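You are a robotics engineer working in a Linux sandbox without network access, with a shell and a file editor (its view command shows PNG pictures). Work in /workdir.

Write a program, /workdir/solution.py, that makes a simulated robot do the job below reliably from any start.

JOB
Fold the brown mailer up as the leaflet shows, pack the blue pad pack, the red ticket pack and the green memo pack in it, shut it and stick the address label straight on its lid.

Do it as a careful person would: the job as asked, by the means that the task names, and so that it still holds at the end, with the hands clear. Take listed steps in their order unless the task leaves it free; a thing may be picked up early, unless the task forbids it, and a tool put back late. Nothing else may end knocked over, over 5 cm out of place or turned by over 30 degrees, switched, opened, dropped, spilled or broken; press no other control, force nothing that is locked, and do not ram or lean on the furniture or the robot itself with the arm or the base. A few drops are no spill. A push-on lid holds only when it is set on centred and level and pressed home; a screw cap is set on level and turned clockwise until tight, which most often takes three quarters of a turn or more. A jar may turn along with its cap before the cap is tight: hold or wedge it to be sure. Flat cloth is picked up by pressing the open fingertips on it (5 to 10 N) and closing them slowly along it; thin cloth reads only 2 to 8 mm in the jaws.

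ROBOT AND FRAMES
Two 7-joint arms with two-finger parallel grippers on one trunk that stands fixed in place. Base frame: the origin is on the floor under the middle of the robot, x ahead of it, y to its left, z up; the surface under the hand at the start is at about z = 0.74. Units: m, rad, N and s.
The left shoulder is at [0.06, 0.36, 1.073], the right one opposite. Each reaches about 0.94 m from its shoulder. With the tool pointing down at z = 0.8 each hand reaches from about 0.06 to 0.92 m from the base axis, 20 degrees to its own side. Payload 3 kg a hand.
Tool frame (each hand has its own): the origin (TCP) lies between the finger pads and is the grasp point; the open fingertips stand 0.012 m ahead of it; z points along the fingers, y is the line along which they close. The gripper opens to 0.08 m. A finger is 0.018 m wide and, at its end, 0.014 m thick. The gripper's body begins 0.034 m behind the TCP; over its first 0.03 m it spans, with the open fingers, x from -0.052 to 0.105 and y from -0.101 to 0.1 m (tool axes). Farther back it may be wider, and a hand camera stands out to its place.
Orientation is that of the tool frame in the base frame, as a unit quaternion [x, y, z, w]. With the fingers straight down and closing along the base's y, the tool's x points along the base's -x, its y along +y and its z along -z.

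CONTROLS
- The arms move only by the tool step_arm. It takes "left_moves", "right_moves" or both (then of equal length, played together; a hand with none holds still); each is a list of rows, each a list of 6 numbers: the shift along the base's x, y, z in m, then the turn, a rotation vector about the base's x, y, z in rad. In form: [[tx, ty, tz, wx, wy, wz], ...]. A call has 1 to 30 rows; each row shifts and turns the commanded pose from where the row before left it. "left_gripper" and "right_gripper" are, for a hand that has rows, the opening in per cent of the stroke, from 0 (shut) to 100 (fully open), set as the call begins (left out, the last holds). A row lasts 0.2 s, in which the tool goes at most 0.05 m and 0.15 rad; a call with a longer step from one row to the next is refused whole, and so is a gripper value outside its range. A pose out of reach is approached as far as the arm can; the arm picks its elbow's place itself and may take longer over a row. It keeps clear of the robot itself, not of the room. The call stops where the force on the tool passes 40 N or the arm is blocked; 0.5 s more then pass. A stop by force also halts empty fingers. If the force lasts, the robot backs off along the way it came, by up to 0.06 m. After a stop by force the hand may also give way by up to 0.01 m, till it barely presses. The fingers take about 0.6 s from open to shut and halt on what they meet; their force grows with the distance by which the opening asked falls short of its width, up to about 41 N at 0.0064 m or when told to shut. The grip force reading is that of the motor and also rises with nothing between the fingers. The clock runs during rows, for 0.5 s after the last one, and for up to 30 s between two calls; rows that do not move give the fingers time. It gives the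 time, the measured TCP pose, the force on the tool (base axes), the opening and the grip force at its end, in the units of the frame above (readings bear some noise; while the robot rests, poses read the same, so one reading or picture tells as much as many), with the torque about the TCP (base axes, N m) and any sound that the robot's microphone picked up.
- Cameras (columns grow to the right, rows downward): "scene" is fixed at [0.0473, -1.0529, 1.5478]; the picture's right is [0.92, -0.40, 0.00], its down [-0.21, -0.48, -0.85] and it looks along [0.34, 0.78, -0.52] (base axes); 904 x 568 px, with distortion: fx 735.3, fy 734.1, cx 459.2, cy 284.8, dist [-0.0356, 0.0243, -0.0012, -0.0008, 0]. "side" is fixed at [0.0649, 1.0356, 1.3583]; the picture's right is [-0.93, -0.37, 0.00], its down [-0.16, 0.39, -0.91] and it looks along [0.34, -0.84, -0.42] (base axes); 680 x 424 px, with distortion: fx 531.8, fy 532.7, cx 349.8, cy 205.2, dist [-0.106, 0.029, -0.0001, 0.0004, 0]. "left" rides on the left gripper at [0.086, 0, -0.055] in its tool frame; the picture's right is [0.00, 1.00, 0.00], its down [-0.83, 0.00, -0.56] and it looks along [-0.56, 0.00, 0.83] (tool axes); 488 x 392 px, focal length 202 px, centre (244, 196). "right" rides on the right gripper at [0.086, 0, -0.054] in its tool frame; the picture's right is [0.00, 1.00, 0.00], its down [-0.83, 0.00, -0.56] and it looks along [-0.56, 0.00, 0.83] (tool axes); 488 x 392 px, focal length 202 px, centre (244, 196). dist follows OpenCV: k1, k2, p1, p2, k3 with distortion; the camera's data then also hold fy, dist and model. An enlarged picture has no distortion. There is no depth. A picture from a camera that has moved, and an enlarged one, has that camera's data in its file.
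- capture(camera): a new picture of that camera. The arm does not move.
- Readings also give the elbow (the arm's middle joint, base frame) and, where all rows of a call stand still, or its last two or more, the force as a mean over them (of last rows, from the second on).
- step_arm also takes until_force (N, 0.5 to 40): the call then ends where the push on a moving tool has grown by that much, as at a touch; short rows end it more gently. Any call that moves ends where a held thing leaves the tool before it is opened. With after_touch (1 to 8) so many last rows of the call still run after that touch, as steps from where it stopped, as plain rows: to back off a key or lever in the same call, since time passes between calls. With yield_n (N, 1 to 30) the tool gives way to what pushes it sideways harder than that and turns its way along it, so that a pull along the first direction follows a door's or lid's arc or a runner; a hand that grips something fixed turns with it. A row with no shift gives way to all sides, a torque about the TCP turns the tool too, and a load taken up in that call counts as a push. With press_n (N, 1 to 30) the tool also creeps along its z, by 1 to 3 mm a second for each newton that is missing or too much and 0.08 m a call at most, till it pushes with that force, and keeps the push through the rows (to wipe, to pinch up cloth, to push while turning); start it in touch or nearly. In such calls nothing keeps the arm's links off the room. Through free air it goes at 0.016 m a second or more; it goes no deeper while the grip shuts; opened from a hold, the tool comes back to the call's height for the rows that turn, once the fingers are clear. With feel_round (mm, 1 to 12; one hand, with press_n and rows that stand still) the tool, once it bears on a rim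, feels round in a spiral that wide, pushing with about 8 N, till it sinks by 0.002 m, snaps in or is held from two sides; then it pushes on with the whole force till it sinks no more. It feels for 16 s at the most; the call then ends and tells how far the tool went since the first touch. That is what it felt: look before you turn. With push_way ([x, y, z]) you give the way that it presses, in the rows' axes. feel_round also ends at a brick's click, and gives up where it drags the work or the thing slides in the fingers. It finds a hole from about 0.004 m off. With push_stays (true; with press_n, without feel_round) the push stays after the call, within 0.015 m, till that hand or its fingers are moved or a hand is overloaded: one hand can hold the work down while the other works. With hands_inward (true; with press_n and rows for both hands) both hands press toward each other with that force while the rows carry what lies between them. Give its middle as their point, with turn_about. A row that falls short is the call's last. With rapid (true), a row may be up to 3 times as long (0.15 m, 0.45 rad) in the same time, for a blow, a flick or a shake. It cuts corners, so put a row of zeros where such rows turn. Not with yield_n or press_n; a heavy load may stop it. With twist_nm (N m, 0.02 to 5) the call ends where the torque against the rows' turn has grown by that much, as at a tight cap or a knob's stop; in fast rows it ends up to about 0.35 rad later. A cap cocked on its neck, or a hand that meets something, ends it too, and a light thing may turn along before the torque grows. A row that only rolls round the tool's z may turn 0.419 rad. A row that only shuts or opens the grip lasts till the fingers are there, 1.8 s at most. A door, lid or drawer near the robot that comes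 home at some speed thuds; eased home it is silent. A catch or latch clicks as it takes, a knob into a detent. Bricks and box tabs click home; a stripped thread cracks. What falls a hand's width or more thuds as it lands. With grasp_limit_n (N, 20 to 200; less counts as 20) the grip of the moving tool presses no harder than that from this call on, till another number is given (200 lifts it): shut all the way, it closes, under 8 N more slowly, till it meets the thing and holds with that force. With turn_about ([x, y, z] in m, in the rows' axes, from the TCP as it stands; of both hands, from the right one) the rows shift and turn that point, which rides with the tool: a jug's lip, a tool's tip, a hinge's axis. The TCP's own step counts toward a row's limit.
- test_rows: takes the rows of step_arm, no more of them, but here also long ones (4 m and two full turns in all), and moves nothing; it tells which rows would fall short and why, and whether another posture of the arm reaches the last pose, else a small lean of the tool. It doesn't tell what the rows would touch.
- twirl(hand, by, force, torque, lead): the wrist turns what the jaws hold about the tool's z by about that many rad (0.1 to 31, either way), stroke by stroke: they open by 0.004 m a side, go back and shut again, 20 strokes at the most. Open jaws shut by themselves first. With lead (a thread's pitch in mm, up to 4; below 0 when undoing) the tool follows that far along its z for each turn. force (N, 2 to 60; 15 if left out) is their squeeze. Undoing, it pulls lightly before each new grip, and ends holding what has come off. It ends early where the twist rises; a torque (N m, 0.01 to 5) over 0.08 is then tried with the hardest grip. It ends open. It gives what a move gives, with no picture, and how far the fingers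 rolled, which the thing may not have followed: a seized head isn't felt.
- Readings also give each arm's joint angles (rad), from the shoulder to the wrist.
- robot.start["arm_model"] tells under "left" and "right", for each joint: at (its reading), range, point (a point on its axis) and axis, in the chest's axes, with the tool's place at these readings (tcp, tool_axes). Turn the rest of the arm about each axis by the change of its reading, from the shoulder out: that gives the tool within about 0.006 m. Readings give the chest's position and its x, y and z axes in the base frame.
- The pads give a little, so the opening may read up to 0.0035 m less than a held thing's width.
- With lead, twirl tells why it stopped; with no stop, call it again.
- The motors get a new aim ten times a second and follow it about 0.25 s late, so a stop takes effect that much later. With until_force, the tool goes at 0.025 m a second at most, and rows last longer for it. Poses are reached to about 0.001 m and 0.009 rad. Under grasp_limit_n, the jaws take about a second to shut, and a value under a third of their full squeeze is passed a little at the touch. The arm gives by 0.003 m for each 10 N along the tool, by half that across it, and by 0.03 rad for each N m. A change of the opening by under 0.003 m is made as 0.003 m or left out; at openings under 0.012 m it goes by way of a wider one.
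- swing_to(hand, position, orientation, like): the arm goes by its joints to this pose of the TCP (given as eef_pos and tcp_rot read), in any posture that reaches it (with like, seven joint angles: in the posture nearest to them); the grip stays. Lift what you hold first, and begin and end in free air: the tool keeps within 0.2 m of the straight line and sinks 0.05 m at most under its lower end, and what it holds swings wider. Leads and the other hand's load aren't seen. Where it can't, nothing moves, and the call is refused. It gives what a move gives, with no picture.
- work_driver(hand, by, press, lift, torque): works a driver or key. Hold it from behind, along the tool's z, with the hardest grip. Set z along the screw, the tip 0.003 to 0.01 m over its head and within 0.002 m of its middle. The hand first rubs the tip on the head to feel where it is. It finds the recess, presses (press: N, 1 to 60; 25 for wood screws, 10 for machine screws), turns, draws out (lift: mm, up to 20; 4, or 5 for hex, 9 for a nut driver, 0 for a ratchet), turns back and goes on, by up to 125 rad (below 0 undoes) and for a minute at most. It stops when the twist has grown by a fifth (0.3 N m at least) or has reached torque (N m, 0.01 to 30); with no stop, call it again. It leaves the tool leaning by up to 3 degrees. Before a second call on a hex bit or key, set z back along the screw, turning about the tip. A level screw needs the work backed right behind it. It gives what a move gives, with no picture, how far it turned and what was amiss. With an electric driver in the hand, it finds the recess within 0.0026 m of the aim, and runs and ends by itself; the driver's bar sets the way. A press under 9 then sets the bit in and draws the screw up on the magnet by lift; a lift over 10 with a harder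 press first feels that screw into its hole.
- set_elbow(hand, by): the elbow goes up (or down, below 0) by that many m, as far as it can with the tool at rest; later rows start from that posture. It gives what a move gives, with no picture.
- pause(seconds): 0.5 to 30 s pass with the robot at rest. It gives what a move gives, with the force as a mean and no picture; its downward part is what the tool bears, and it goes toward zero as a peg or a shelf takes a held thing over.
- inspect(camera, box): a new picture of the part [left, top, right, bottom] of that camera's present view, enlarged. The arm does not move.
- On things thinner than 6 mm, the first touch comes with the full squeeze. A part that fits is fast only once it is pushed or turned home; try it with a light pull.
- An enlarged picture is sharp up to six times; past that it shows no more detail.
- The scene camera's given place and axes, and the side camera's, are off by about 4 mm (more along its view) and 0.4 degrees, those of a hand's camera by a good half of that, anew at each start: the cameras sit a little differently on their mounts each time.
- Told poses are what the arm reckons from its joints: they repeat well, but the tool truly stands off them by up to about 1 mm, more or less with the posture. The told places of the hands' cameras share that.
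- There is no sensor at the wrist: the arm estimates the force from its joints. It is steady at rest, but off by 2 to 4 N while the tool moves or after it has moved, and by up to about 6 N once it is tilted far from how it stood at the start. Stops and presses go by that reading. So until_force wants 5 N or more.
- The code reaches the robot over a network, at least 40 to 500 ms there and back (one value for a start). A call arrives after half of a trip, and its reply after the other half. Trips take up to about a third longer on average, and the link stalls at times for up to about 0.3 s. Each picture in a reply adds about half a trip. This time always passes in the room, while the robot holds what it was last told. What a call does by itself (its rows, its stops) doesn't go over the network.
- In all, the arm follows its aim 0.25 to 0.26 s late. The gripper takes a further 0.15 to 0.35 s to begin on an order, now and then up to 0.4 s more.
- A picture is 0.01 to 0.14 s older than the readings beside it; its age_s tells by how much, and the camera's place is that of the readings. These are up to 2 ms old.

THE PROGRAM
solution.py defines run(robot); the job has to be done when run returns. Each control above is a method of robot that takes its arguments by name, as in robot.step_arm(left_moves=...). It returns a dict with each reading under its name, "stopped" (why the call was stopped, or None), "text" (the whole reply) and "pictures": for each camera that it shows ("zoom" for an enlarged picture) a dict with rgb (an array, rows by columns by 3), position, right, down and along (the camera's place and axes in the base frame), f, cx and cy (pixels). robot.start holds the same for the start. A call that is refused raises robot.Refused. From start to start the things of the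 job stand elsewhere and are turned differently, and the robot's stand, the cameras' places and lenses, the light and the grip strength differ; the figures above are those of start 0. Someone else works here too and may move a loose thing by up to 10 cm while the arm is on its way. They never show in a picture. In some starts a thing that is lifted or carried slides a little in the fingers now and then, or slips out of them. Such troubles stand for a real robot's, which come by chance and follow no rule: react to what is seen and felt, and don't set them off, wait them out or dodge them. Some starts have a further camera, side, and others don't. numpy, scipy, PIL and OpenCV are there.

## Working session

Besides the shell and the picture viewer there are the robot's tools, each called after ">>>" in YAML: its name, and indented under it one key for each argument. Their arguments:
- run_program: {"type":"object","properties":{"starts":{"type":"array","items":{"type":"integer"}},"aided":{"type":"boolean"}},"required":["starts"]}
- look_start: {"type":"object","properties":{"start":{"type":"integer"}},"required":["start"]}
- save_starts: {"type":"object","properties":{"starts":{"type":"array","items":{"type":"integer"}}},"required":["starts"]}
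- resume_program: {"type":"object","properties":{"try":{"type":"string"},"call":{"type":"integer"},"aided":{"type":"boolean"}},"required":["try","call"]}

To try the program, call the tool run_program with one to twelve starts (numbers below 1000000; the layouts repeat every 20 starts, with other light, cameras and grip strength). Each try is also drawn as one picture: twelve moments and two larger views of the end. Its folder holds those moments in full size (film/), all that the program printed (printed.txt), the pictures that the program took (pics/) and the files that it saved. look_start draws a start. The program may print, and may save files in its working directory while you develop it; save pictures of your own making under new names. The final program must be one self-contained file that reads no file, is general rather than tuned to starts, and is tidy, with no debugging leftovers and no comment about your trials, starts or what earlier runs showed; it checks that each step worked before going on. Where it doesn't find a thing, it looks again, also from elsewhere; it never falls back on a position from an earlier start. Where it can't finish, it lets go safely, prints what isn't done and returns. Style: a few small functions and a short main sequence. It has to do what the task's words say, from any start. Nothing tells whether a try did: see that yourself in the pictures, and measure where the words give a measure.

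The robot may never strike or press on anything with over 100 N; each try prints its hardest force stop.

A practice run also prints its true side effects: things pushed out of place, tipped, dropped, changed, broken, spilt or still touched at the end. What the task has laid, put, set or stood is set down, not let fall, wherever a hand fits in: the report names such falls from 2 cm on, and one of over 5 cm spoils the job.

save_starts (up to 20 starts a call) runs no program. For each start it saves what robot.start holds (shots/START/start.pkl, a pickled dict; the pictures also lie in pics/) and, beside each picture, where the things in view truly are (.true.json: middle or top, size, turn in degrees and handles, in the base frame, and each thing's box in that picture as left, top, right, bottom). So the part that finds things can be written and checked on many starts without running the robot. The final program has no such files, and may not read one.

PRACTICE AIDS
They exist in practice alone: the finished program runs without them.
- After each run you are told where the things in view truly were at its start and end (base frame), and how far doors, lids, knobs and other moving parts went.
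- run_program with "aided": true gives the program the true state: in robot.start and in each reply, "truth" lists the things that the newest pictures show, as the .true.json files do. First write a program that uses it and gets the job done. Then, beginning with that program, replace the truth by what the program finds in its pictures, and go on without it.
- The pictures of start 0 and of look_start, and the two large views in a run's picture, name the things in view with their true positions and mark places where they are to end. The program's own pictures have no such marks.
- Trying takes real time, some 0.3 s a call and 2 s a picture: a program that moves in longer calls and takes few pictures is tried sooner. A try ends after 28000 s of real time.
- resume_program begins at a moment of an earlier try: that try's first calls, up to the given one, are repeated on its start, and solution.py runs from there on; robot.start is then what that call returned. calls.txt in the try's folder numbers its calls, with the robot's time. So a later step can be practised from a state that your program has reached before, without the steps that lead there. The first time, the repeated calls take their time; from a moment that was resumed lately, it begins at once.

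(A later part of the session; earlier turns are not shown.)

View /tmp/a.png

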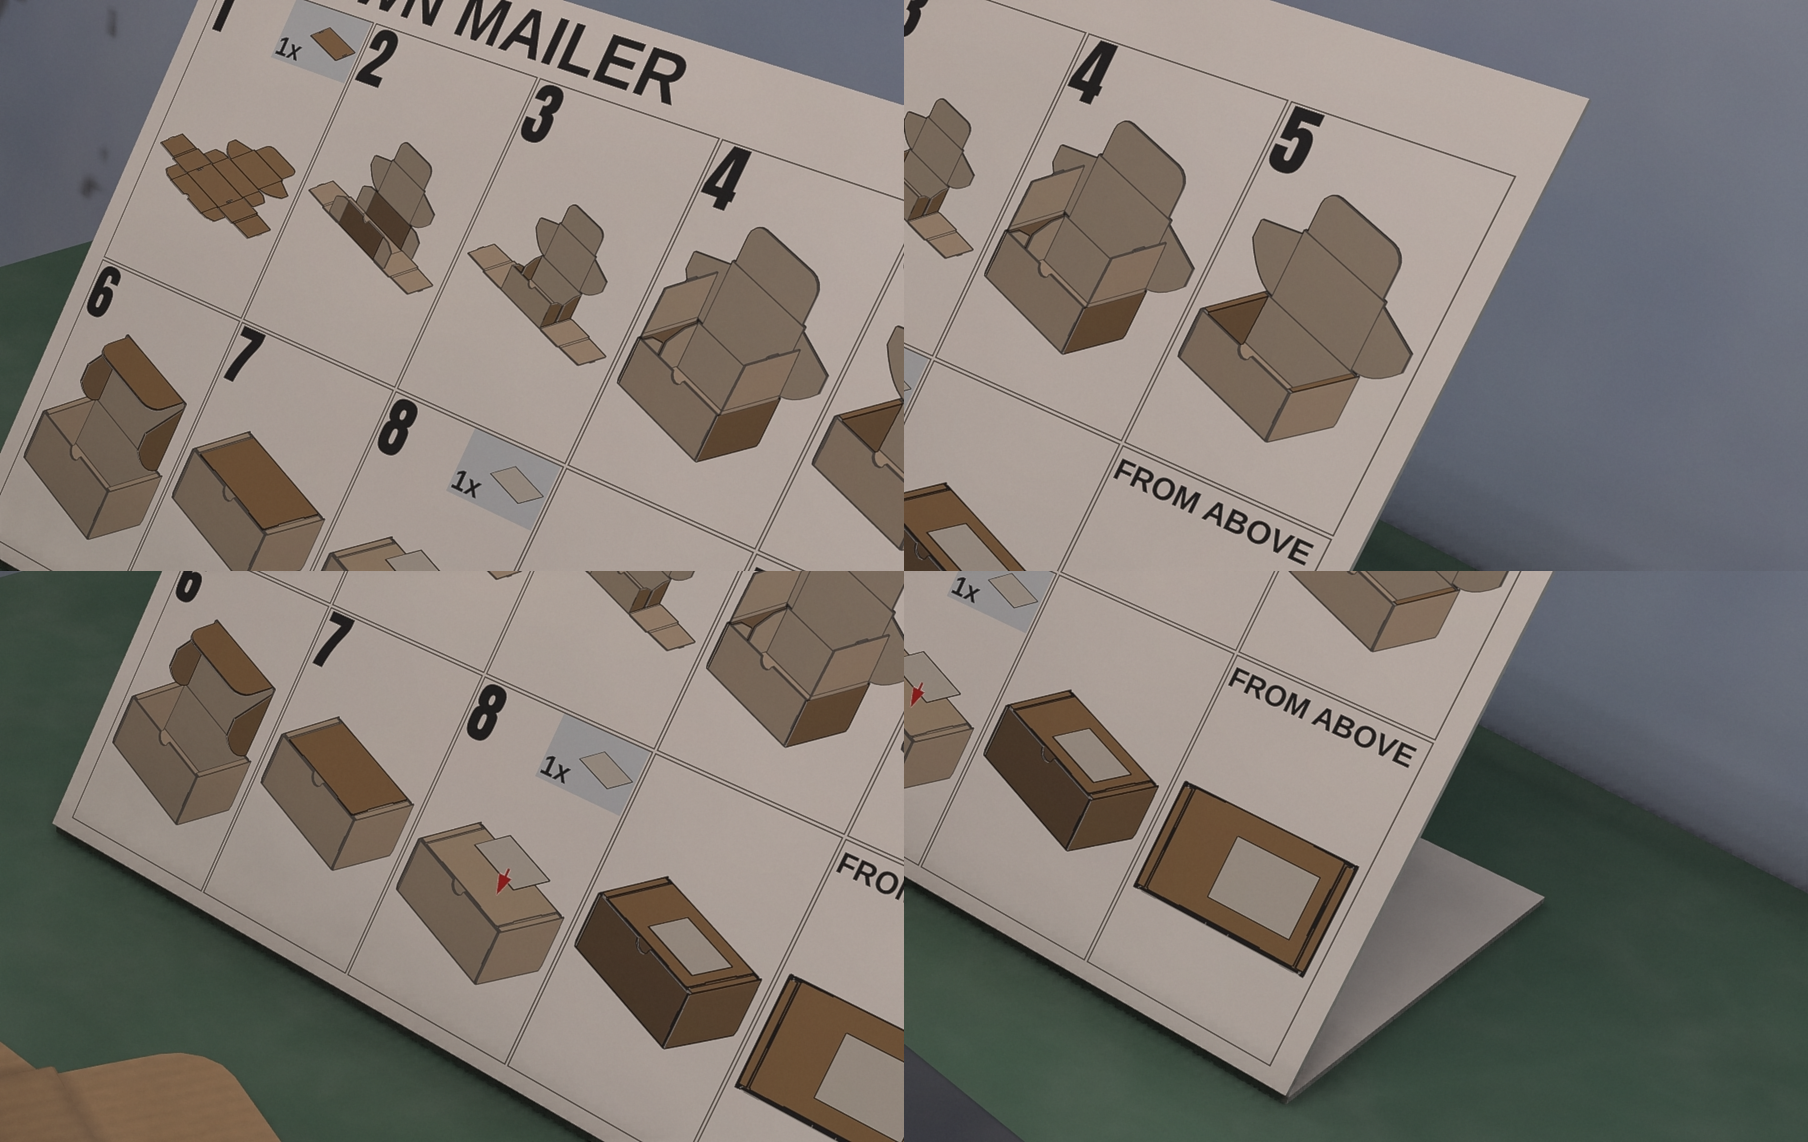

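View /tmp/b.png

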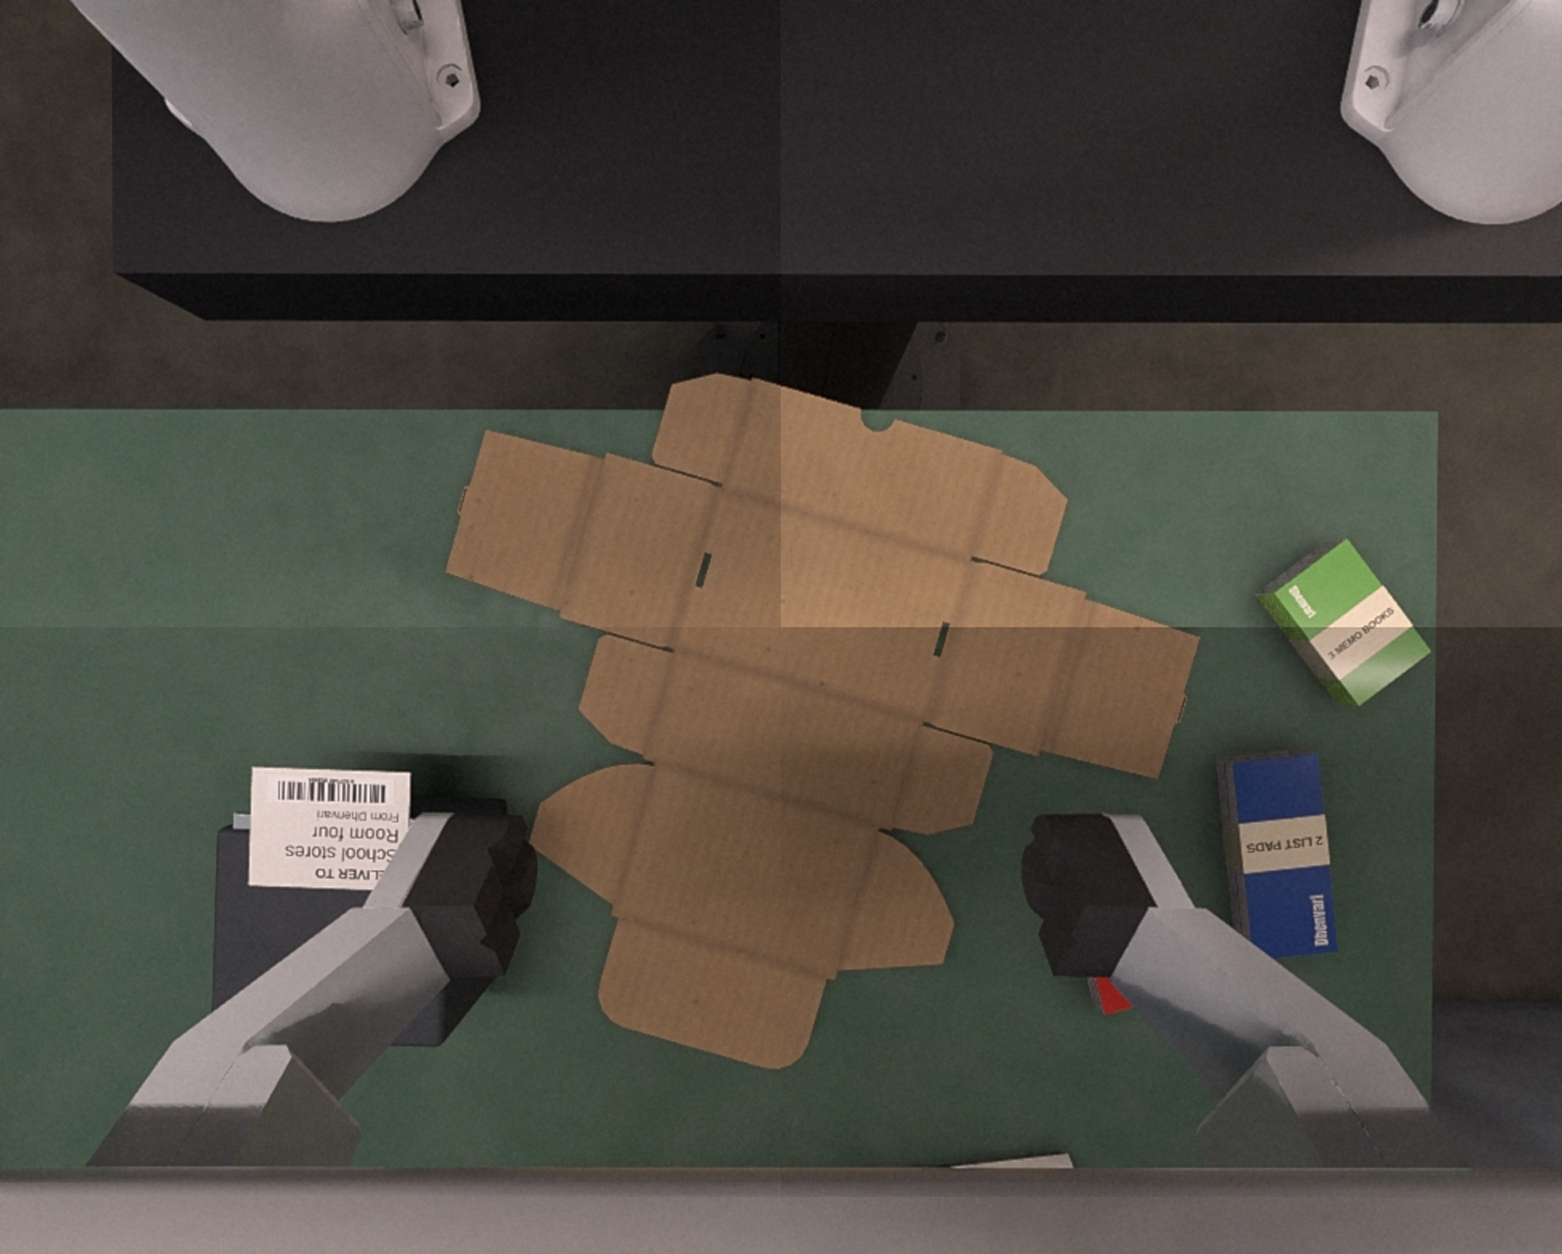

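```bash
cd /workdir; cat > dev/tools.py <<'EOF'
import cv2, json, numpy as np
def load(path):
    c=json.load(open(path.replace('.png','.json')))
    c={k:(np.array(v) if isinstance(v,list) else v) for k,v in c.items()}
    c['rgb']=cv2.imread(path)[:,:,::-1].copy()
    return c
def project(c,P):
    d=np.asarray(P,float)-c['position']
    z=d@c['along']; x=d@c['right']/z; y=d@c['down']/z
    if 'dist' in c:
        k1,k2,p1,p2,k3=c['dist']; r2=x*x+y*y; g=1+k1*r2+k2*r2*r2+k3*r2**3
        x,y=x*g+2*p1*x*y+p2*(r2+2*x*x), y*g+p1*(r2+2*y*y)+2*p2*x*y
    return np.stack([c['cx']+c['f']*x,c['cy']+c.get('fy',c['f'])*y],-1)
def ortho(c,o,ang,ur,vr,z,res):
    u=np.arange(ur[1],ur[0],-res); v=np.arange(vr[1],vr[0],-res)
    U,V=np.meshgrid(u,v,indexing='ij')
    P=np.stack([o[0]+U*np.cos(ang)-V*np.sin(ang),o[1]+U*np.sin(ang)+V*np.cos(ang),U*0+z],-1)
    p=(project(c,P)-0.5).astype(np.float32)
    im=cv2.remap(c['rgb'],p[...,0],p[...,1],cv2.INTER_CUBIC)
    h,w=c['rgb'].shape[:2]
    ok=(p[...,0]>=0)&(p[...,0]<=w-1)&(p[...,1]>=0)&(p[...,1]<=h-1)
    return im,ok
EOF
cat > /tmp/o.py <<'EOF'
import sys; sys.path.insert(0,'/workdir/dev')
from tools import *
acc=None
res=0.0003
for i in (13,14,15,16,17):
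    c=load(f'/workdir/runs/002_start8/pics/{i:03d}_zoom.png')
    im,ok=ortho(c,(0.367,-0.053),np.radians(-16),(-0.14,0.30),(-0.25,0.25),0.743,res)
    if acc is None: acc=im
    acc[ok]=im[ok]
acc=np.clip(acc*1.5,0,255).astype(np.uint8)[:,:,::-1].copy()
for u in np.arange(-0.14,0.301,0.02):
    r=int(round((0.30-u)/res)); cv2.line(acc,(0,r),(acc.shape[1],r),(255,255,0),1); cv2.putText(acc,f'{u*1000:.0f}',(2,r-2),0,0.5,(0,255,255),1)
for v in np.arange(-0.24,0.251,0.02):
    r=int(round((0.25-v)/res)); cv2.line(acc,(r,0),(r,acc.shape[0]),(255,255,0),1); cv2.putText(acc,f'{v*1000:.0f}',(r+2,12),0,0.5,(0,255,255),1)
cv2.imwrite('/tmp/a.png',acc)
EOF
python3 /tmp/o.py; python3 - <<'EOF'
import json,glob,numpy as np,collections
D=collections.defaultdict(list)
for i in range(20):
    T={}
    for f in glob.glob(f'/workdir/shots/{i}/pics/*.true.json'):
        for t in json.load(open(f))['things']: T[t['name']]=t
    m=T['brown mailer']; o=np.array(m['centre'][:2]); a=np.radians(m['yaw']+90)
    Rm=np.array([[np.cos(a),np.sin(a)],[-np.sin(a),np.cos(a)]])
    for n,t in T.items():
        if 'pivot' in t:
            h=Rm@(np.array(t['handles'][0][:2])-o) if 'handles' in t else [np.nan]*2
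            D[n].append(np.r_[Rm@(np.array(t['pivot'][:2])-o),Rm@(np.array(t['centre'][:2])-o),h,t['pivot'][2]/1000*1000,np.array(t['shut_open'])/1000])
for n,v in D.items(): print(n,len(v),np.round(np.mean(v,0)*1000,1))
EOF
```

```text
brown mailer right lid wing 19 [ 170.8  -72.1  171.7  -98.1  180.5 -126.2  741.    90.     0. ]
brown mailer lid 15 [ 1.225e+02 -1.000e-01  1.725e+02 -1.000e-01        nan        nan
  7.410e+02  9.000e+01  0.000e+00]
brown mailer right back ear 20 [  87.7  -80.    85.5 -102.8   81.8 -119.5  741.    90.     0. ]
brown mailer tuck flap 11 [2.224e+02 2.000e-01 2.540e+02 3.000e-01 2.785e+02 4.000e-01 7.410e+02
 9.000e+01 0.000e+00]
brown mailer back wall 19 [ 5.16e+01 -1.00e-01  8.71e+01  1.00e-01       nan       nan  7.41e+02
  9.00e+01  0.00e+00]
brown mailer left lid wing 8 [171.1  71.5 172.2  97.6 181.  125.8 741.   90.    0. ]
brown mailer right outer wall 17 [-1.000e-01 -8.340e+01  0.000e+00 -1.191e+02        nan        nan
  7.410e+02  9.000e+01  0.000e+00]
brown mailer left back ear 4 [ 87.8  79.6  85.7 102.3  81.8 119.1 741.   90.    0. ]
brown mailer right wall top 15 [ 1.000e-01 -1.544e+02  1.000e-01 -1.579e+02        nan        nan
  7.410e+02  9.000e+01  0.000e+00]
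brown mailer left inner wall 13 [ 1.000e-01  1.608e+02 -0.000e+00  1.955e+02  0.000e+00  2.230e+02
  7.410e+02  9.000e+01  0.000e+00]
brown mailer left wall top 10 [-3.000e-01  1.542e+02 -3.000e-01  1.577e+02        nan        nan
  7.410e+02  9.000e+01  0.000e+00]
brown mailer left outer wall 3 [-3.000e-01  8.310e+01 -2.000e-01  1.192e+02        nan        nan
  7.410e+02  9.000e+01  0.000e+00]
brown mailer right front ear 6 [ -88.   -80.   -85.7 -102.5  -82.1 -119.4  741.    90.     0. ]
brown mailer right inner wall 12 [-3.000e-01 -1.610e+02  0.000e+00 -1.957e+02 -2.000e-01 -2.231e+02
  7.410e+02  9.000e+01  0.000e+00]
brown mailer front wall 2 [-5.18e+01  6.00e-01 -8.68e+01  3.00e-01       nan       nan  7.41e+02
  9.00e+01  0.00e+00]
brown mailer left front ear 4 [-87.6  79.8 -85.5 102.7 -81.9 119.3 741.   90.    0. ]
```

View /tmp/a.png

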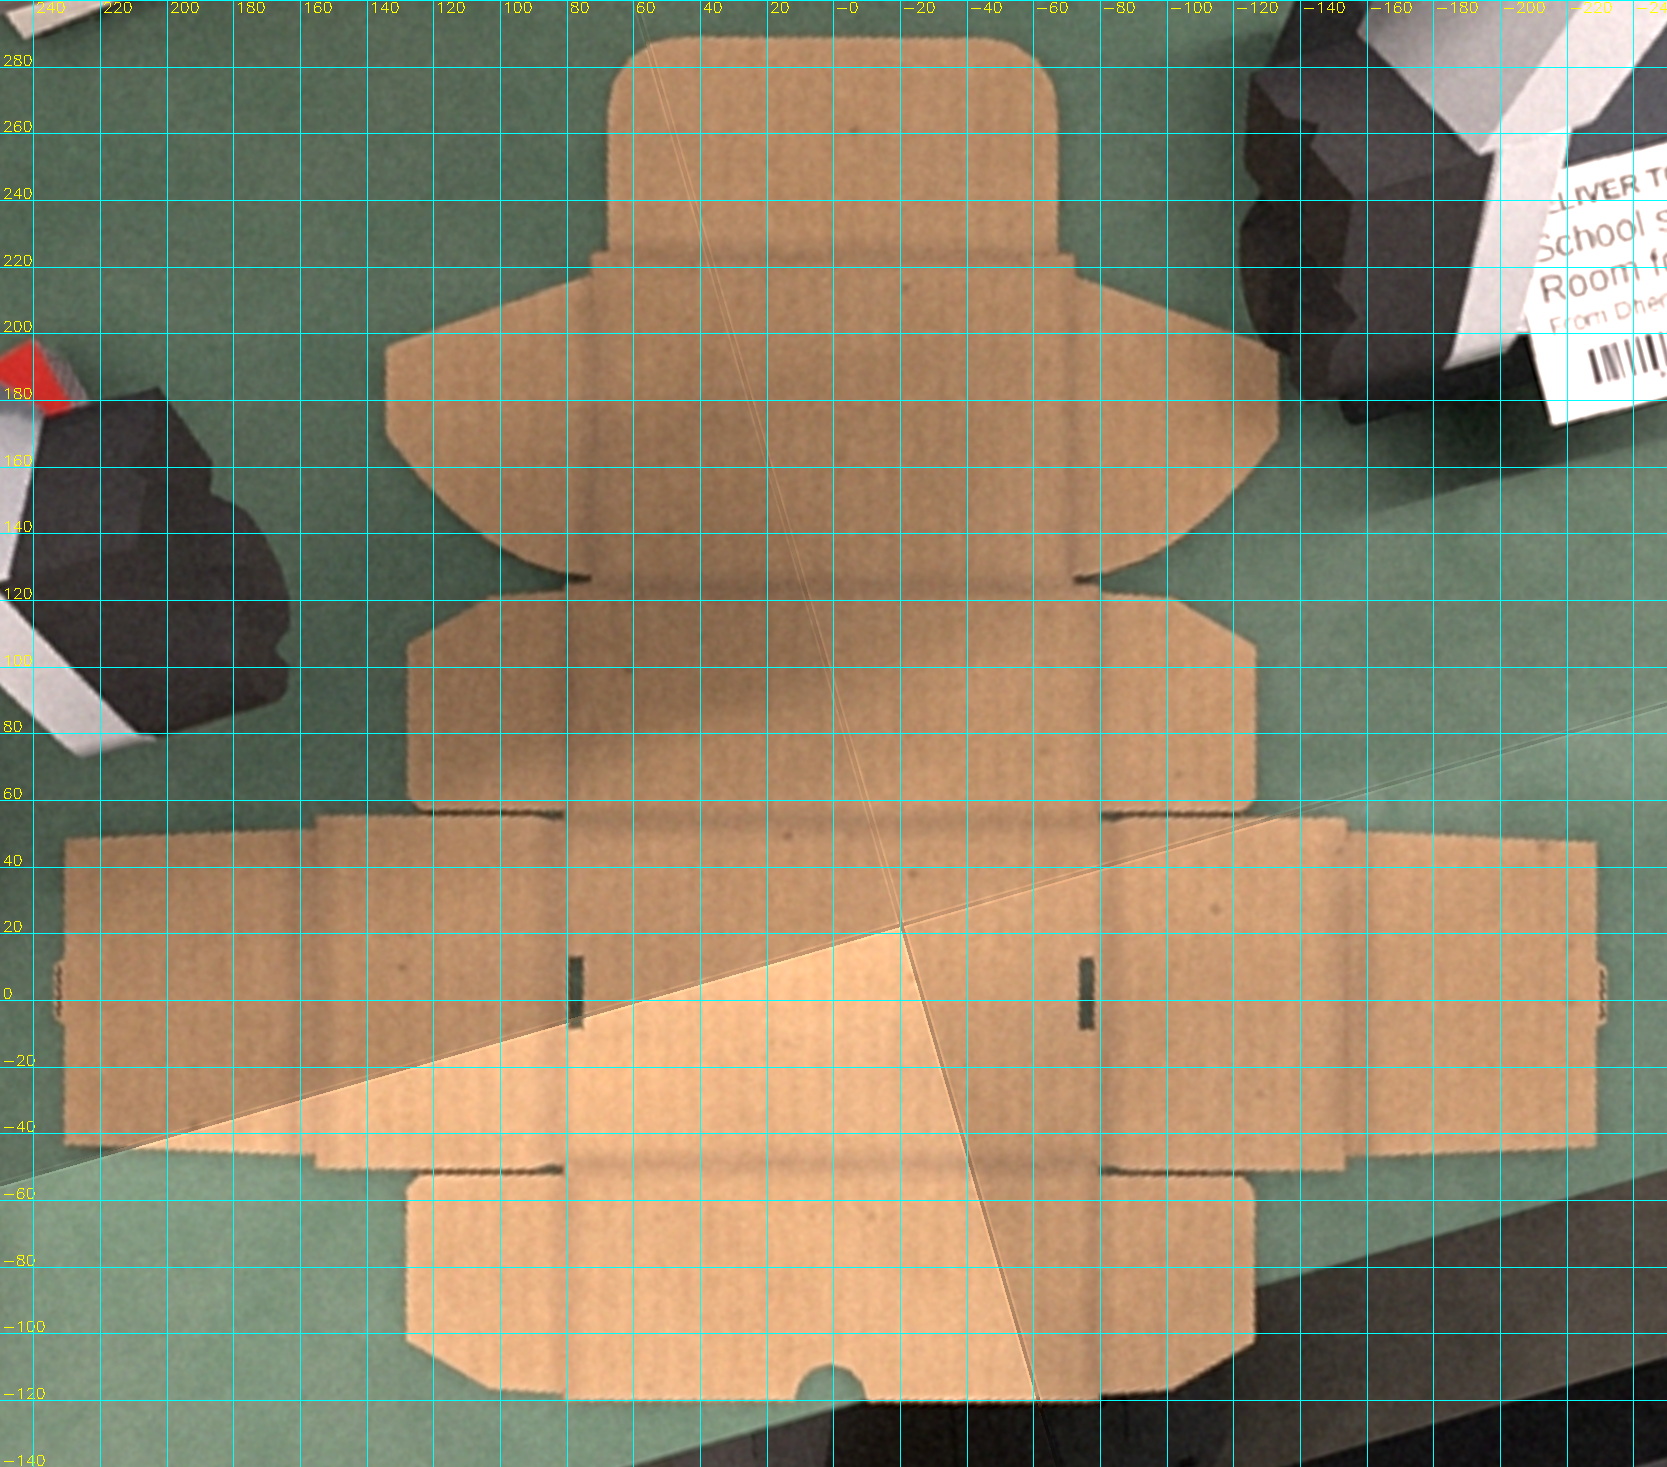

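```bash
cd /workdir; python3 -c "import mujoco; print(mujoco.__version__)"; cat > solution.py <<'EOF'
import numpy as np, json, pickle
from scipy.spatial.transform import Rotation as R
def run(robot):
    s=robot.start
    def go(hand,p,Rm,cur,g=None):
        p0=np.array(cur[hand+'_eef_pos']);R0=R.from_quat(cur[hand+'_tcp_rot'])
        d=np.array(p)-p0; w=(Rm*R0.inv()).as_rotvec()
        n=int(max(np.linalg.norm(d)/0.04,np.linalg.norm(w)/0.12))+1
        k={} if g is None else {hand+'_gripper':g}
        r=robot.step_arm(**{hand+'_moves':[list(d/n)+list(w/n)]*n+[[0]*6]*5},**k)
        return r
    c=s['pictures']['scene']
    P=np.array([0.42,-0.15,1.05])
    d=P-c['position']; d/=np.linalg.norm(d)
    dn=np.array([0,0,-1.]); dn-=d*(d@dn); dn/=np.linalg.norm(dn)
    r=go('left',[0.5,0.45,1.1],R.from_quat([0,1,0,0]),s)
    def shot(r,tag):
        q=np.array(r['right_eef_pos'])-c['position']
        u=c['cx']+c['f']*(q@c['right'])/(q@c['along']);v=c['cy']+c['f']*(q@c['down'])/(q@c['along'])
        print(tag,r['right_eef_pos'],r['right_tcp_rot'],r['right_gripper_width'],u,v)
        robot.inspect(camera='scene',box=[int(u-80),int(v-70),int(u+80),int(v+30)])
        robot.inspect(camera='scene',box=[int(u-240),max(0,int(v-260)),int(u+240),int(v+40)])
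    x=-d; Rm=R.from_matrix(np.c_[x,np.cross(dn,x),dn])
    r=go('right',P,Rm,r,100); shot(r,'x open')
    r=go('right',P,Rm,r,0); shot(r,'x shut')
    y=d; Rm=R.from_matrix(np.c_[np.cross(y,dn),y,dn])
    r=go('right',P,Rm,r,0); shot(r,'y shut')
EOF
```

```text
3.10.0
```

>>> run_program:
  starts: [8]

```text
start 8: the program ran to its end; ended at 15 s after 10 calls; force stops 0; side effects: none; picture: runs/003_start8/film.png
truly, at the start (base frame, m): brown mailer middle [0.367, -0.053, 0.741], turned -106.0 degrees; blue pad pack middle [0.519, 0.225, 0.748], turned -174.0 degrees; brown mailer inside top [0.371, -0.055, 0.743], turned -106.0 degrees; red ticket pack middle [0.56, 0.128, 0.748], turned -166.0 degrees; green memo pack middle [0.378, 0.264, 0.748], turned 37.0 degrees; address label middle [0.484, -0.309, 0.816], turned -92.0 degrees; label feeder middle [0.537, -0.311, 0.777], turned -92.0 degrees; brown mailer right lid wing middle [0.505, -0.195, 0.741], turned to 0.0 degrees (shut 90.0, open 0.0); brown mailer tuck flap middle [0.612, -0.124, 0.741], turned to -0.0 degrees (shut 90.0, open 0.0); mailer leaflet middle [0.828, -0.098, 0.873], turned -83.0 degrees; brown mailer lid middle [0.533, -0.101, 0.741], turned to -0.0 degrees (shut 90.0, open 0.0); brown mailer right back ear middle [0.421, -0.176, 0.741], turned to 0.0 degrees (shut 90.0, open 0.0); brown mailer back wall middle [0.451, -0.078, 0.741], turned to -0.0 degrees (shut 90.0, open 0.0); brown mailer left lid wing middle [0.56, -0.007, 0.741], turned to 0.0 degrees (shut 90.0, open 0.0); brown mailer left inner wall middle [0.422, 0.135, 0.741], turned to -0.0 degrees (shut 90.0, open 0.0); brown mailer right outer wall middle [0.335, -0.168, 0.741], turned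 to -0.0 degrees (shut 90.0, open 0.0)
truly, at the end (base frame, m): brown mailer middle [0.367, -0.053, 0.741], turned -106.0 degrees; blue pad pack middle [0.519, 0.225, 0.748], turned -174.0 degrees; brown mailer inside top [0.371, -0.055, 0.743], turned -106.0 degrees; red ticket pack middle [0.56, 0.128, 0.748], turned -166.0 degrees; green memo pack middle [0.378, 0.264, 0.748], turned 37.0 degrees; address label middle [0.484, -0.309, 0.816], turned -92.0 degrees; brown mailer right back ear middle [0.421, -0.176, 0.741], turned to 0.0 degrees (shut 90.0, open 0.0); brown mailer back wall middle [0.451, -0.078, 0.741], turned to -0.0 degrees (shut 90.0, open 0.0); brown mailer right outer wall middle [0.335, -0.168, 0.741], turned to -0.0 degrees (shut 90.0, open 0.0); brown mailer right lid wing middle [0.505, -0.195, 0.741], turned to 0.0 degrees (shut 90.0, open 0.0); brown mailer right wall top middle [0.324, -0.205, 0.741], turned to -0.0 degrees (shut 90.0, open 0.0); brown mailer lid middle [0.533, -0.101, 0.741], turned to -0.0 degrees (shut 90.0, open 0.0); label feeder middle [0.537, -0.311, 0.777], turned -92.0 degrees; brown mailer right inner wall middle [0.313, -0.242, 0.741], turned to -0.0 degrees (shut 90.0, open 0.0); brown mailer right front ear middle [0.257, -0.128, 0.741], turned to -0.0 degrees (shut 90.0, open 0.0); brown mailer front wall middle [0.284, -0.029, 0.741], turned to 0.0 degrees (shut 90.0, open 0.0)
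truly, parts that move: brown mailer right lid wing turns from 90 (shut) to 0 (open) degrees: 0 at the start, 0 to 0 on the way, 0 at the end; brown mailer tuck flap turns from 90 (shut) to 0 (open) degrees: -0 at the start, -0 to -0 on the way, -0 at the end; brown mailer lid turns from 90 (shut) to 0 (open) degrees: -0 at the start, -0 to -0 on the way, -0 at the end; brown mailer right back ear turns from 90 (shut) to 0 (open) degrees: 0 at the start, 0 to 0 on the way, 0 at the end; brown mailer back wall turns from 90 (shut) to 0 (open) degrees: -0 at the start, -0 to -0 on the way, -0 at the end; brown mailer left lid wing turns from 90 (shut) to 0 (open) degrees: 0 at the start, 0 to 0 on the way, 0 at the end; brown mailer left inner wall turns from 90 (shut) to 0 (open) degrees: -0 at the start, -0 to -0 on the way, -0 at the end; brown mailer right outer wall turns from 90 (shut) to 0 (open) degrees: -0 at the start, -0 to -0 on the way, -0 at the end
x open [0.4201, -0.1503, 1.0499] [-0.481, 0.85, -0.106, -0.184] 0.08 432.73769424705966 211.64299624398626
x shut [0.4195, -0.1497, 1.0501] [-0.483, 0.851, -0.1, -0.182] 0.0 431.85514945118206 211.37079656258723
y shut [0.4196, -0.15, 1.0499] [0.26, 0.943, -0.201, -0.058] 0.0 432.116198331826 211.65261275587022
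```

```bash
cd /workdir; ls runs/003_start8/pics; cat > /tmp/o.py <<'EOF'
import sys; sys.path.insert(0,'/workdir/dev')
from tools import *
from scipy.spatial.transform import Rotation as R
import glob
fs=sorted(glob.glob('/workdir/runs/003_start8/pics/*zoom.png'))
poses=[([0.4201, -0.1503, 1.0499],[-0.481, 0.85, -0.106, -0.184],1),([0.4195, -0.1497, 1.0501],[-0.483, 0.851, -0.1, -0.182],1),([0.4196, -0.15, 1.0499],[0.26, 0.943, -0.201, -0.058],0)]
def view(f,pose,ar,zr,res,step):
    c=load(f); p,q,ax=pose; M=R.from_quat(q).as_matrix()
    a=np.arange(ar[0],ar[1],res); z=np.arange(zr[0],zr[1],res)
    Z,A=np.meshgrid(z,a,indexing='ij')
    P=np.array(p)+A[...,None]*M[:,ax]+Z[...,None]*M[:,2]
    u=(project(c,P)-.5).astype(np.float32)
    im=cv2.remap(c['rgb'],u[...,0],u[...,1],cv2.INTER_CUBIC)[:,:,::-1].copy()
    im=np.clip(im*1.2,0,255).astype(np.uint8)
    for t in np.arange(np.ceil(ar[0]/step)*step,ar[1],step):
        r=int(round((t-ar[0])/res)); cv2.line(im,(r,0),(r,im.shape[0]),(255,255,0),1); cv2.putText(im,f'{t*1000:.0f}',(r+2,12),0,0.4,(0,255,255),1)
    for t in np.arange(np.ceil(zr[0]/step)*step,zr[1],step):
        r=int(round((t-zr[0])/res)); cv2.line(im,(0,r),(im.shape[1],r),(255,255,0),1); cv2.putText(im,f'{t*1000:.0f}',(2,r-2),0,0.4,(0,255,255),1)
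    return im
a=np.vstack([view(fs[2*i],poses[i],(-0.09,0.09),(-0.06,0.025),0.0002,0.01) for i in range(3)])
b=np.vstack([view(fs[2*i+1],poses[i],(-0.18,0.18),(-0.27,0.03),0.0007,0.02) for i in range(3)])
h=max(a.shape[0],b.shape[0])
cv2.imwrite('/tmp/a.png',np.hstack([cv2.copyMakeBorder(i,0,h-i.shape[0],0,0,0) for i in (a,b)]))
EOF
python3 /tmp/o.py
```

```text
000_left.json
000_left.png
000_right.json
000_right.png
000_scene.json
000_scene.png
000_side.json
000_side.png
004_zoom.json
004_zoom.png
005_zoom.json
005_zoom.png
007_zoom.json
007_zoom.png
008_zoom.json
008_zoom.png
011_zoom.json
011_zoom.png
012_zoom.json
012_zoom.png
```

View /tmp/a.png

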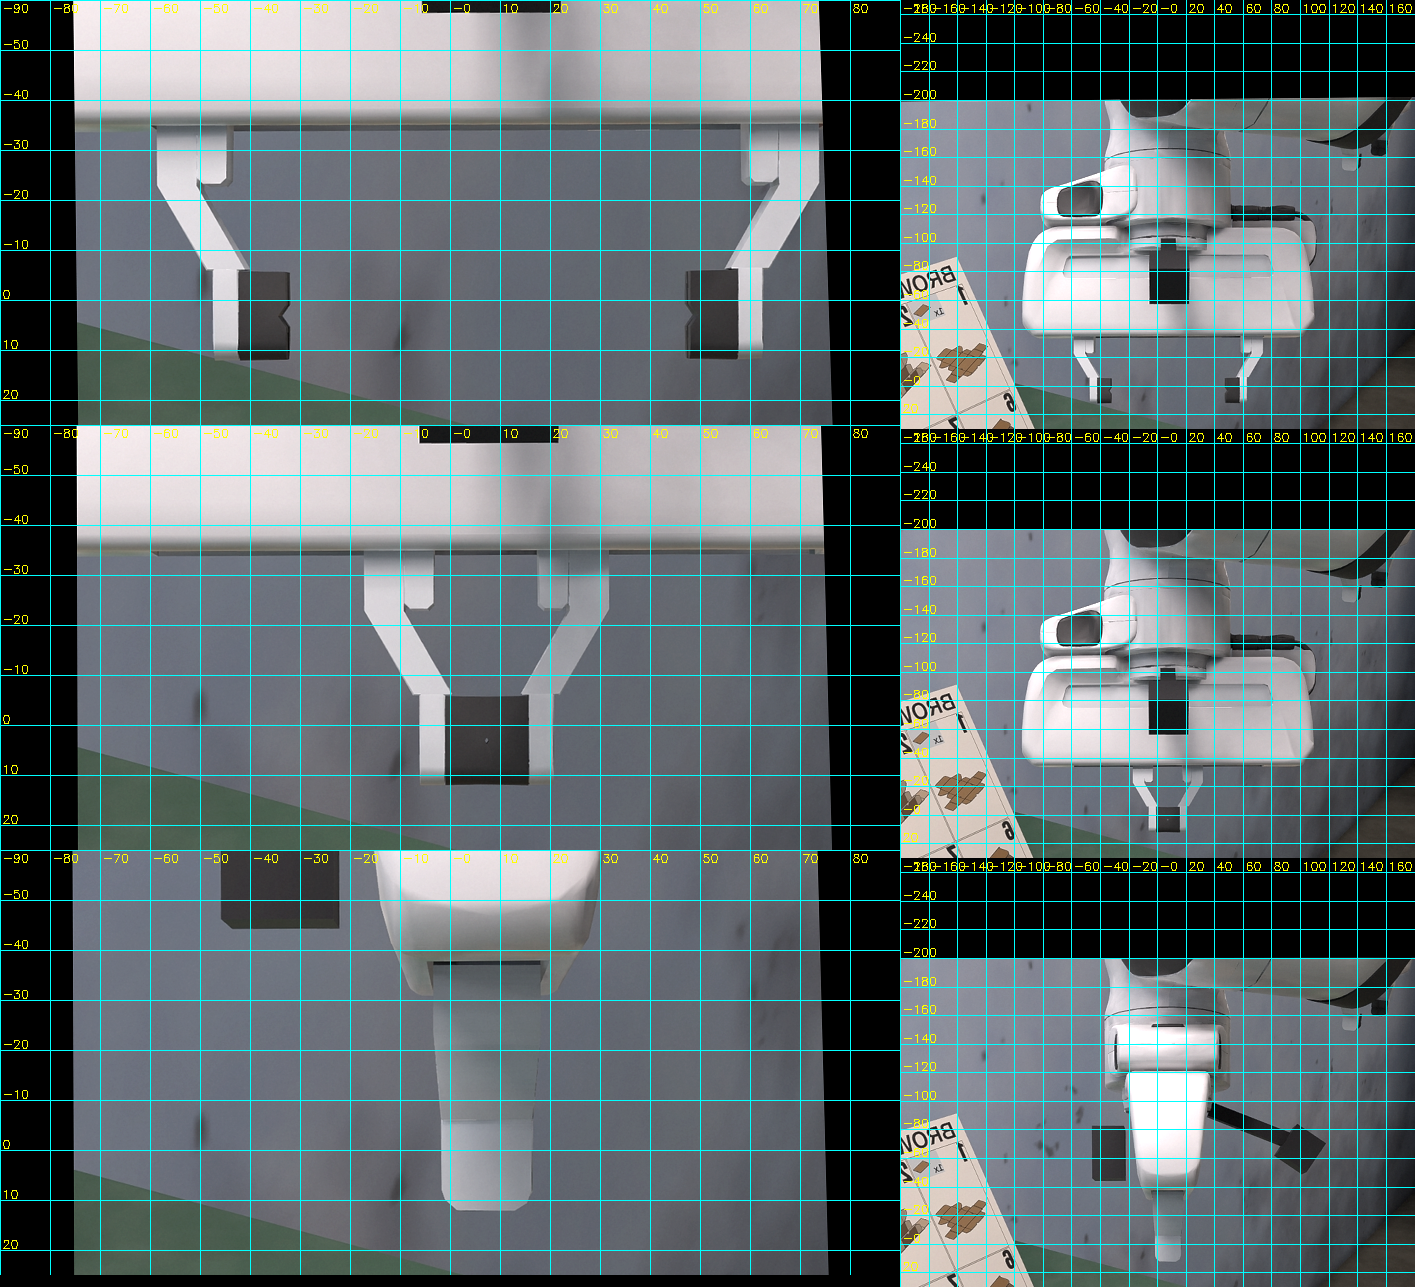

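```bash
cd /workdir; cat > dev/lib.py <<'EOF'
import numpy as np, json, pickle
from scipy.spatial.transform import Rotation as Rot, Slerp
np.set_printoptions(precision=1,suppress=True,linewidth=200)
TABLE=0.74
def unit(v):
    v=np.array(v,float); return v/np.linalg.norm(v)
def rad(d): return np.radians(d)
class Dev:
    def __init__(s,robot):
        s.r=robot; s.last=robot.start; s.T={}; s.cmd={}
        s.take(robot.start)
        for h in ('left','right'): s.sync(h)
    def sync(s,h): s.cmd[h]=(np.array(s.last[h+'_eef_pos']),Rot.from_quat(s.last[h+'_tcp_rot']))
    def take(s,r):
        if 'left_eef_pos' in r: s.last=r
        s.fresh={t['name']:t for t in r.get('truth') or []}
        s.T.update(s.fresh)
        return r
    def frame(s,o=None,yaw=None):
        if o is None:
            m=s.T['brown mailer']; o=m['centre']; yaw=m['yaw']
        s.o=np.array([o[0],o[1],TABLE]); s.R=Rot.from_rotvec([0,0,rad(yaw+90)])
        print('frame',s.o*1000,yaw)
    def pose(s,p,z=(0,0,-1),x=(-1,0,0),at=(0,0,12)):
        z=unit(z); x=np.array(x,float); x=unit(x-z*(x@z))
        M=s.R*Rot.from_matrix(np.c_[x,np.cross(z,x),z])
        return s.o+s.R.apply(np.array(p)/1000)-M.apply(np.array(at)/1000),M
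    def tip(s,h,at=(0,0,12)):
        M=Rot.from_quat(s.last[h+'_tcp_rot'])
        return s.R.inv().apply(np.array(s.last[h+'_eef_pos'])+M.apply(np.array(at)/1000)-s.o)*1000
    def force(s,h): return s.R.inv().apply(s.last[h+'_force'])
    def move(s,left=None,right=None,step=30,turn=0.12,lg=None,rg=None,wait=0,tag='',**kw):
        ways={h:(w if isinstance(w,list) else [w]) for h,w in (('left',left),('right',right)) if w is not None}
        n=max(len(w) for w in ways.values())
        rows={h:[] for h in ways}
        for i in range(n):
            d={}
            for h,w in ways.items():
                p,M=w[min(i,len(w)-1)]; p0,M0=s.cmd[h]
                d[h]=np.r_[p-p0,(M*M0.inv()).as_rotvec()]; s.cmd[h]=(p,M)
            k=int(max(max(np.linalg.norm(x[:3])*1000/step,np.linalg.norm(x[3:])/turn) for x in d.values()))+1
            for h in ways: rows[h]+=[list(d[h]/k)]*k
        for h in ways: rows[h]+=[[0]*6]*wait
        N=len(next(iter(rows.values())))
        for i in range(0,N,30):
            a={h+'_moves':rows[h][i:i+30] for h in ways}
            if lg is not None and i==0: a['left_gripper']=lg
            if rg is not None and i==0: a['right_gripper']=rg
            r=s.take(s.r.step_arm(**a,**kw))
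            if r['stopped']:
                print('  STOPPED',r['stopped'])
                for h in ways: s.sync(h)
                break
        if tag: s.show(tag)
        return r
    def show(s,tag):
        out=f"[{s.last['time_s']:.1f}] {tag}:"
        for h in ('left','right'):
            e=s.R.inv().apply(np.array(s.last[h+'_eef_pos'])-s.cmd[h][0])*1000
            a=np.degrees((Rot.from_quat(s.last[h+'_tcp_rot'])*s.cmd[h][1].inv()).magnitude())
            out+=f" {h[0].upper()} tip{s.tip(h)} err{e} {a:.1f}d F{s.force(h)} w{s.last[h+'_gripper_width']*1000:.1f}"
        print(out)
        for l in s.last['text'].split('\n'):
            if not l.startswith(('time_s','left_','right_','chest','left joints','right joints')): print('     ',l)
    def angles(s,cams=('scene',)):
        F={}
        for c in cams:
            s.take(s.r.capture(camera=c)); F.update(s.fresh)
        m=F.get('brown mailer')
        o=''
        if m: o=f"at{s.R.inv().apply(np.array(m['centre'])-s.o)*1000} yaw {m['yaw']} tilt {m['tilt']}"
        print('    ',o,{n[13:]:t['now'] for n,t in sorted(F.items()) if 'now' in t and abs(t['now'])>0.4})
    def zoom(s,cam,p,half=90):
        c=s.r.start['pictures'].get(cam) or s.r.capture(camera=cam)['pictures'][cam]
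        q=s.o+s.R.apply(np.array(p)/1000)-c['position']
        u=c['cx']+c['f']*(q@c['right'])/(q@c['along']);v=c['cy']+c['f']*(q@c['down'])/(q@c['along'])
        H,W=c['rgb'].shape[:2]
        s.take(s.r.inspect(camera=cam,box=[int(max(0,u-half)),int(max(0,v-half*.63)),int(min(W,u+half)),int(min(H,v+half*.63))]))
EOF
cat > dev/e1.py <<'EOF'
def run(robot):
    d=Dev(robot); d.frame()
    P=d.pose
    # left holds the base down, leaning back to the left
    zl=(0.3,-0.7,-1)
    d.move(left=P((25,45,60),zl,(0,1,1)),right=P((-150,-30,80)),lg=0,rg=0,tag='over')
    d.move(left=P((25,45,14),zl,(0,1,1)),tag='near')
    d.move(left=P((25,45,0),zl,(0,1,1)),until_force=6,step=4,tag='touch')
    d.move(left=d.cmd['left'],wait=2,tag='again')
    d.move(left=d.cmd['left'],wait=8,press_n=15,push_way=[0,0,-1],push_stays=True,tag='press')
    d.move(right=P((-137,-30,-10)),tag='right down')
    d.angles()
    d.zoom('scene',(-100,-30,0))
    for r in (134,132,131,130,129):
        d.move(right=P((-r,-30,-4)),step=4,wait=2,tag=f'in {r}')
    d.zoom('scene',(-100,-30,0))
    for a in (5,10,20,30):
        c,s=np.cos(rad(a)),np.sin(rad(a))
        d.move(right=P((-51.6-70*c+1-9,-30,-4+70*s)),step=4,wait=2,tag=f'up {a}')
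        d.angles()
    d.zoom('scene',(-100,-30,0))
    d.move(right=P((-150,-30,40)),step=10,wait=2,tag='away')
    d.angles()
EOF
cat dev/lib.py dev/e1.py > solution.py
```

```text
(no output)
```

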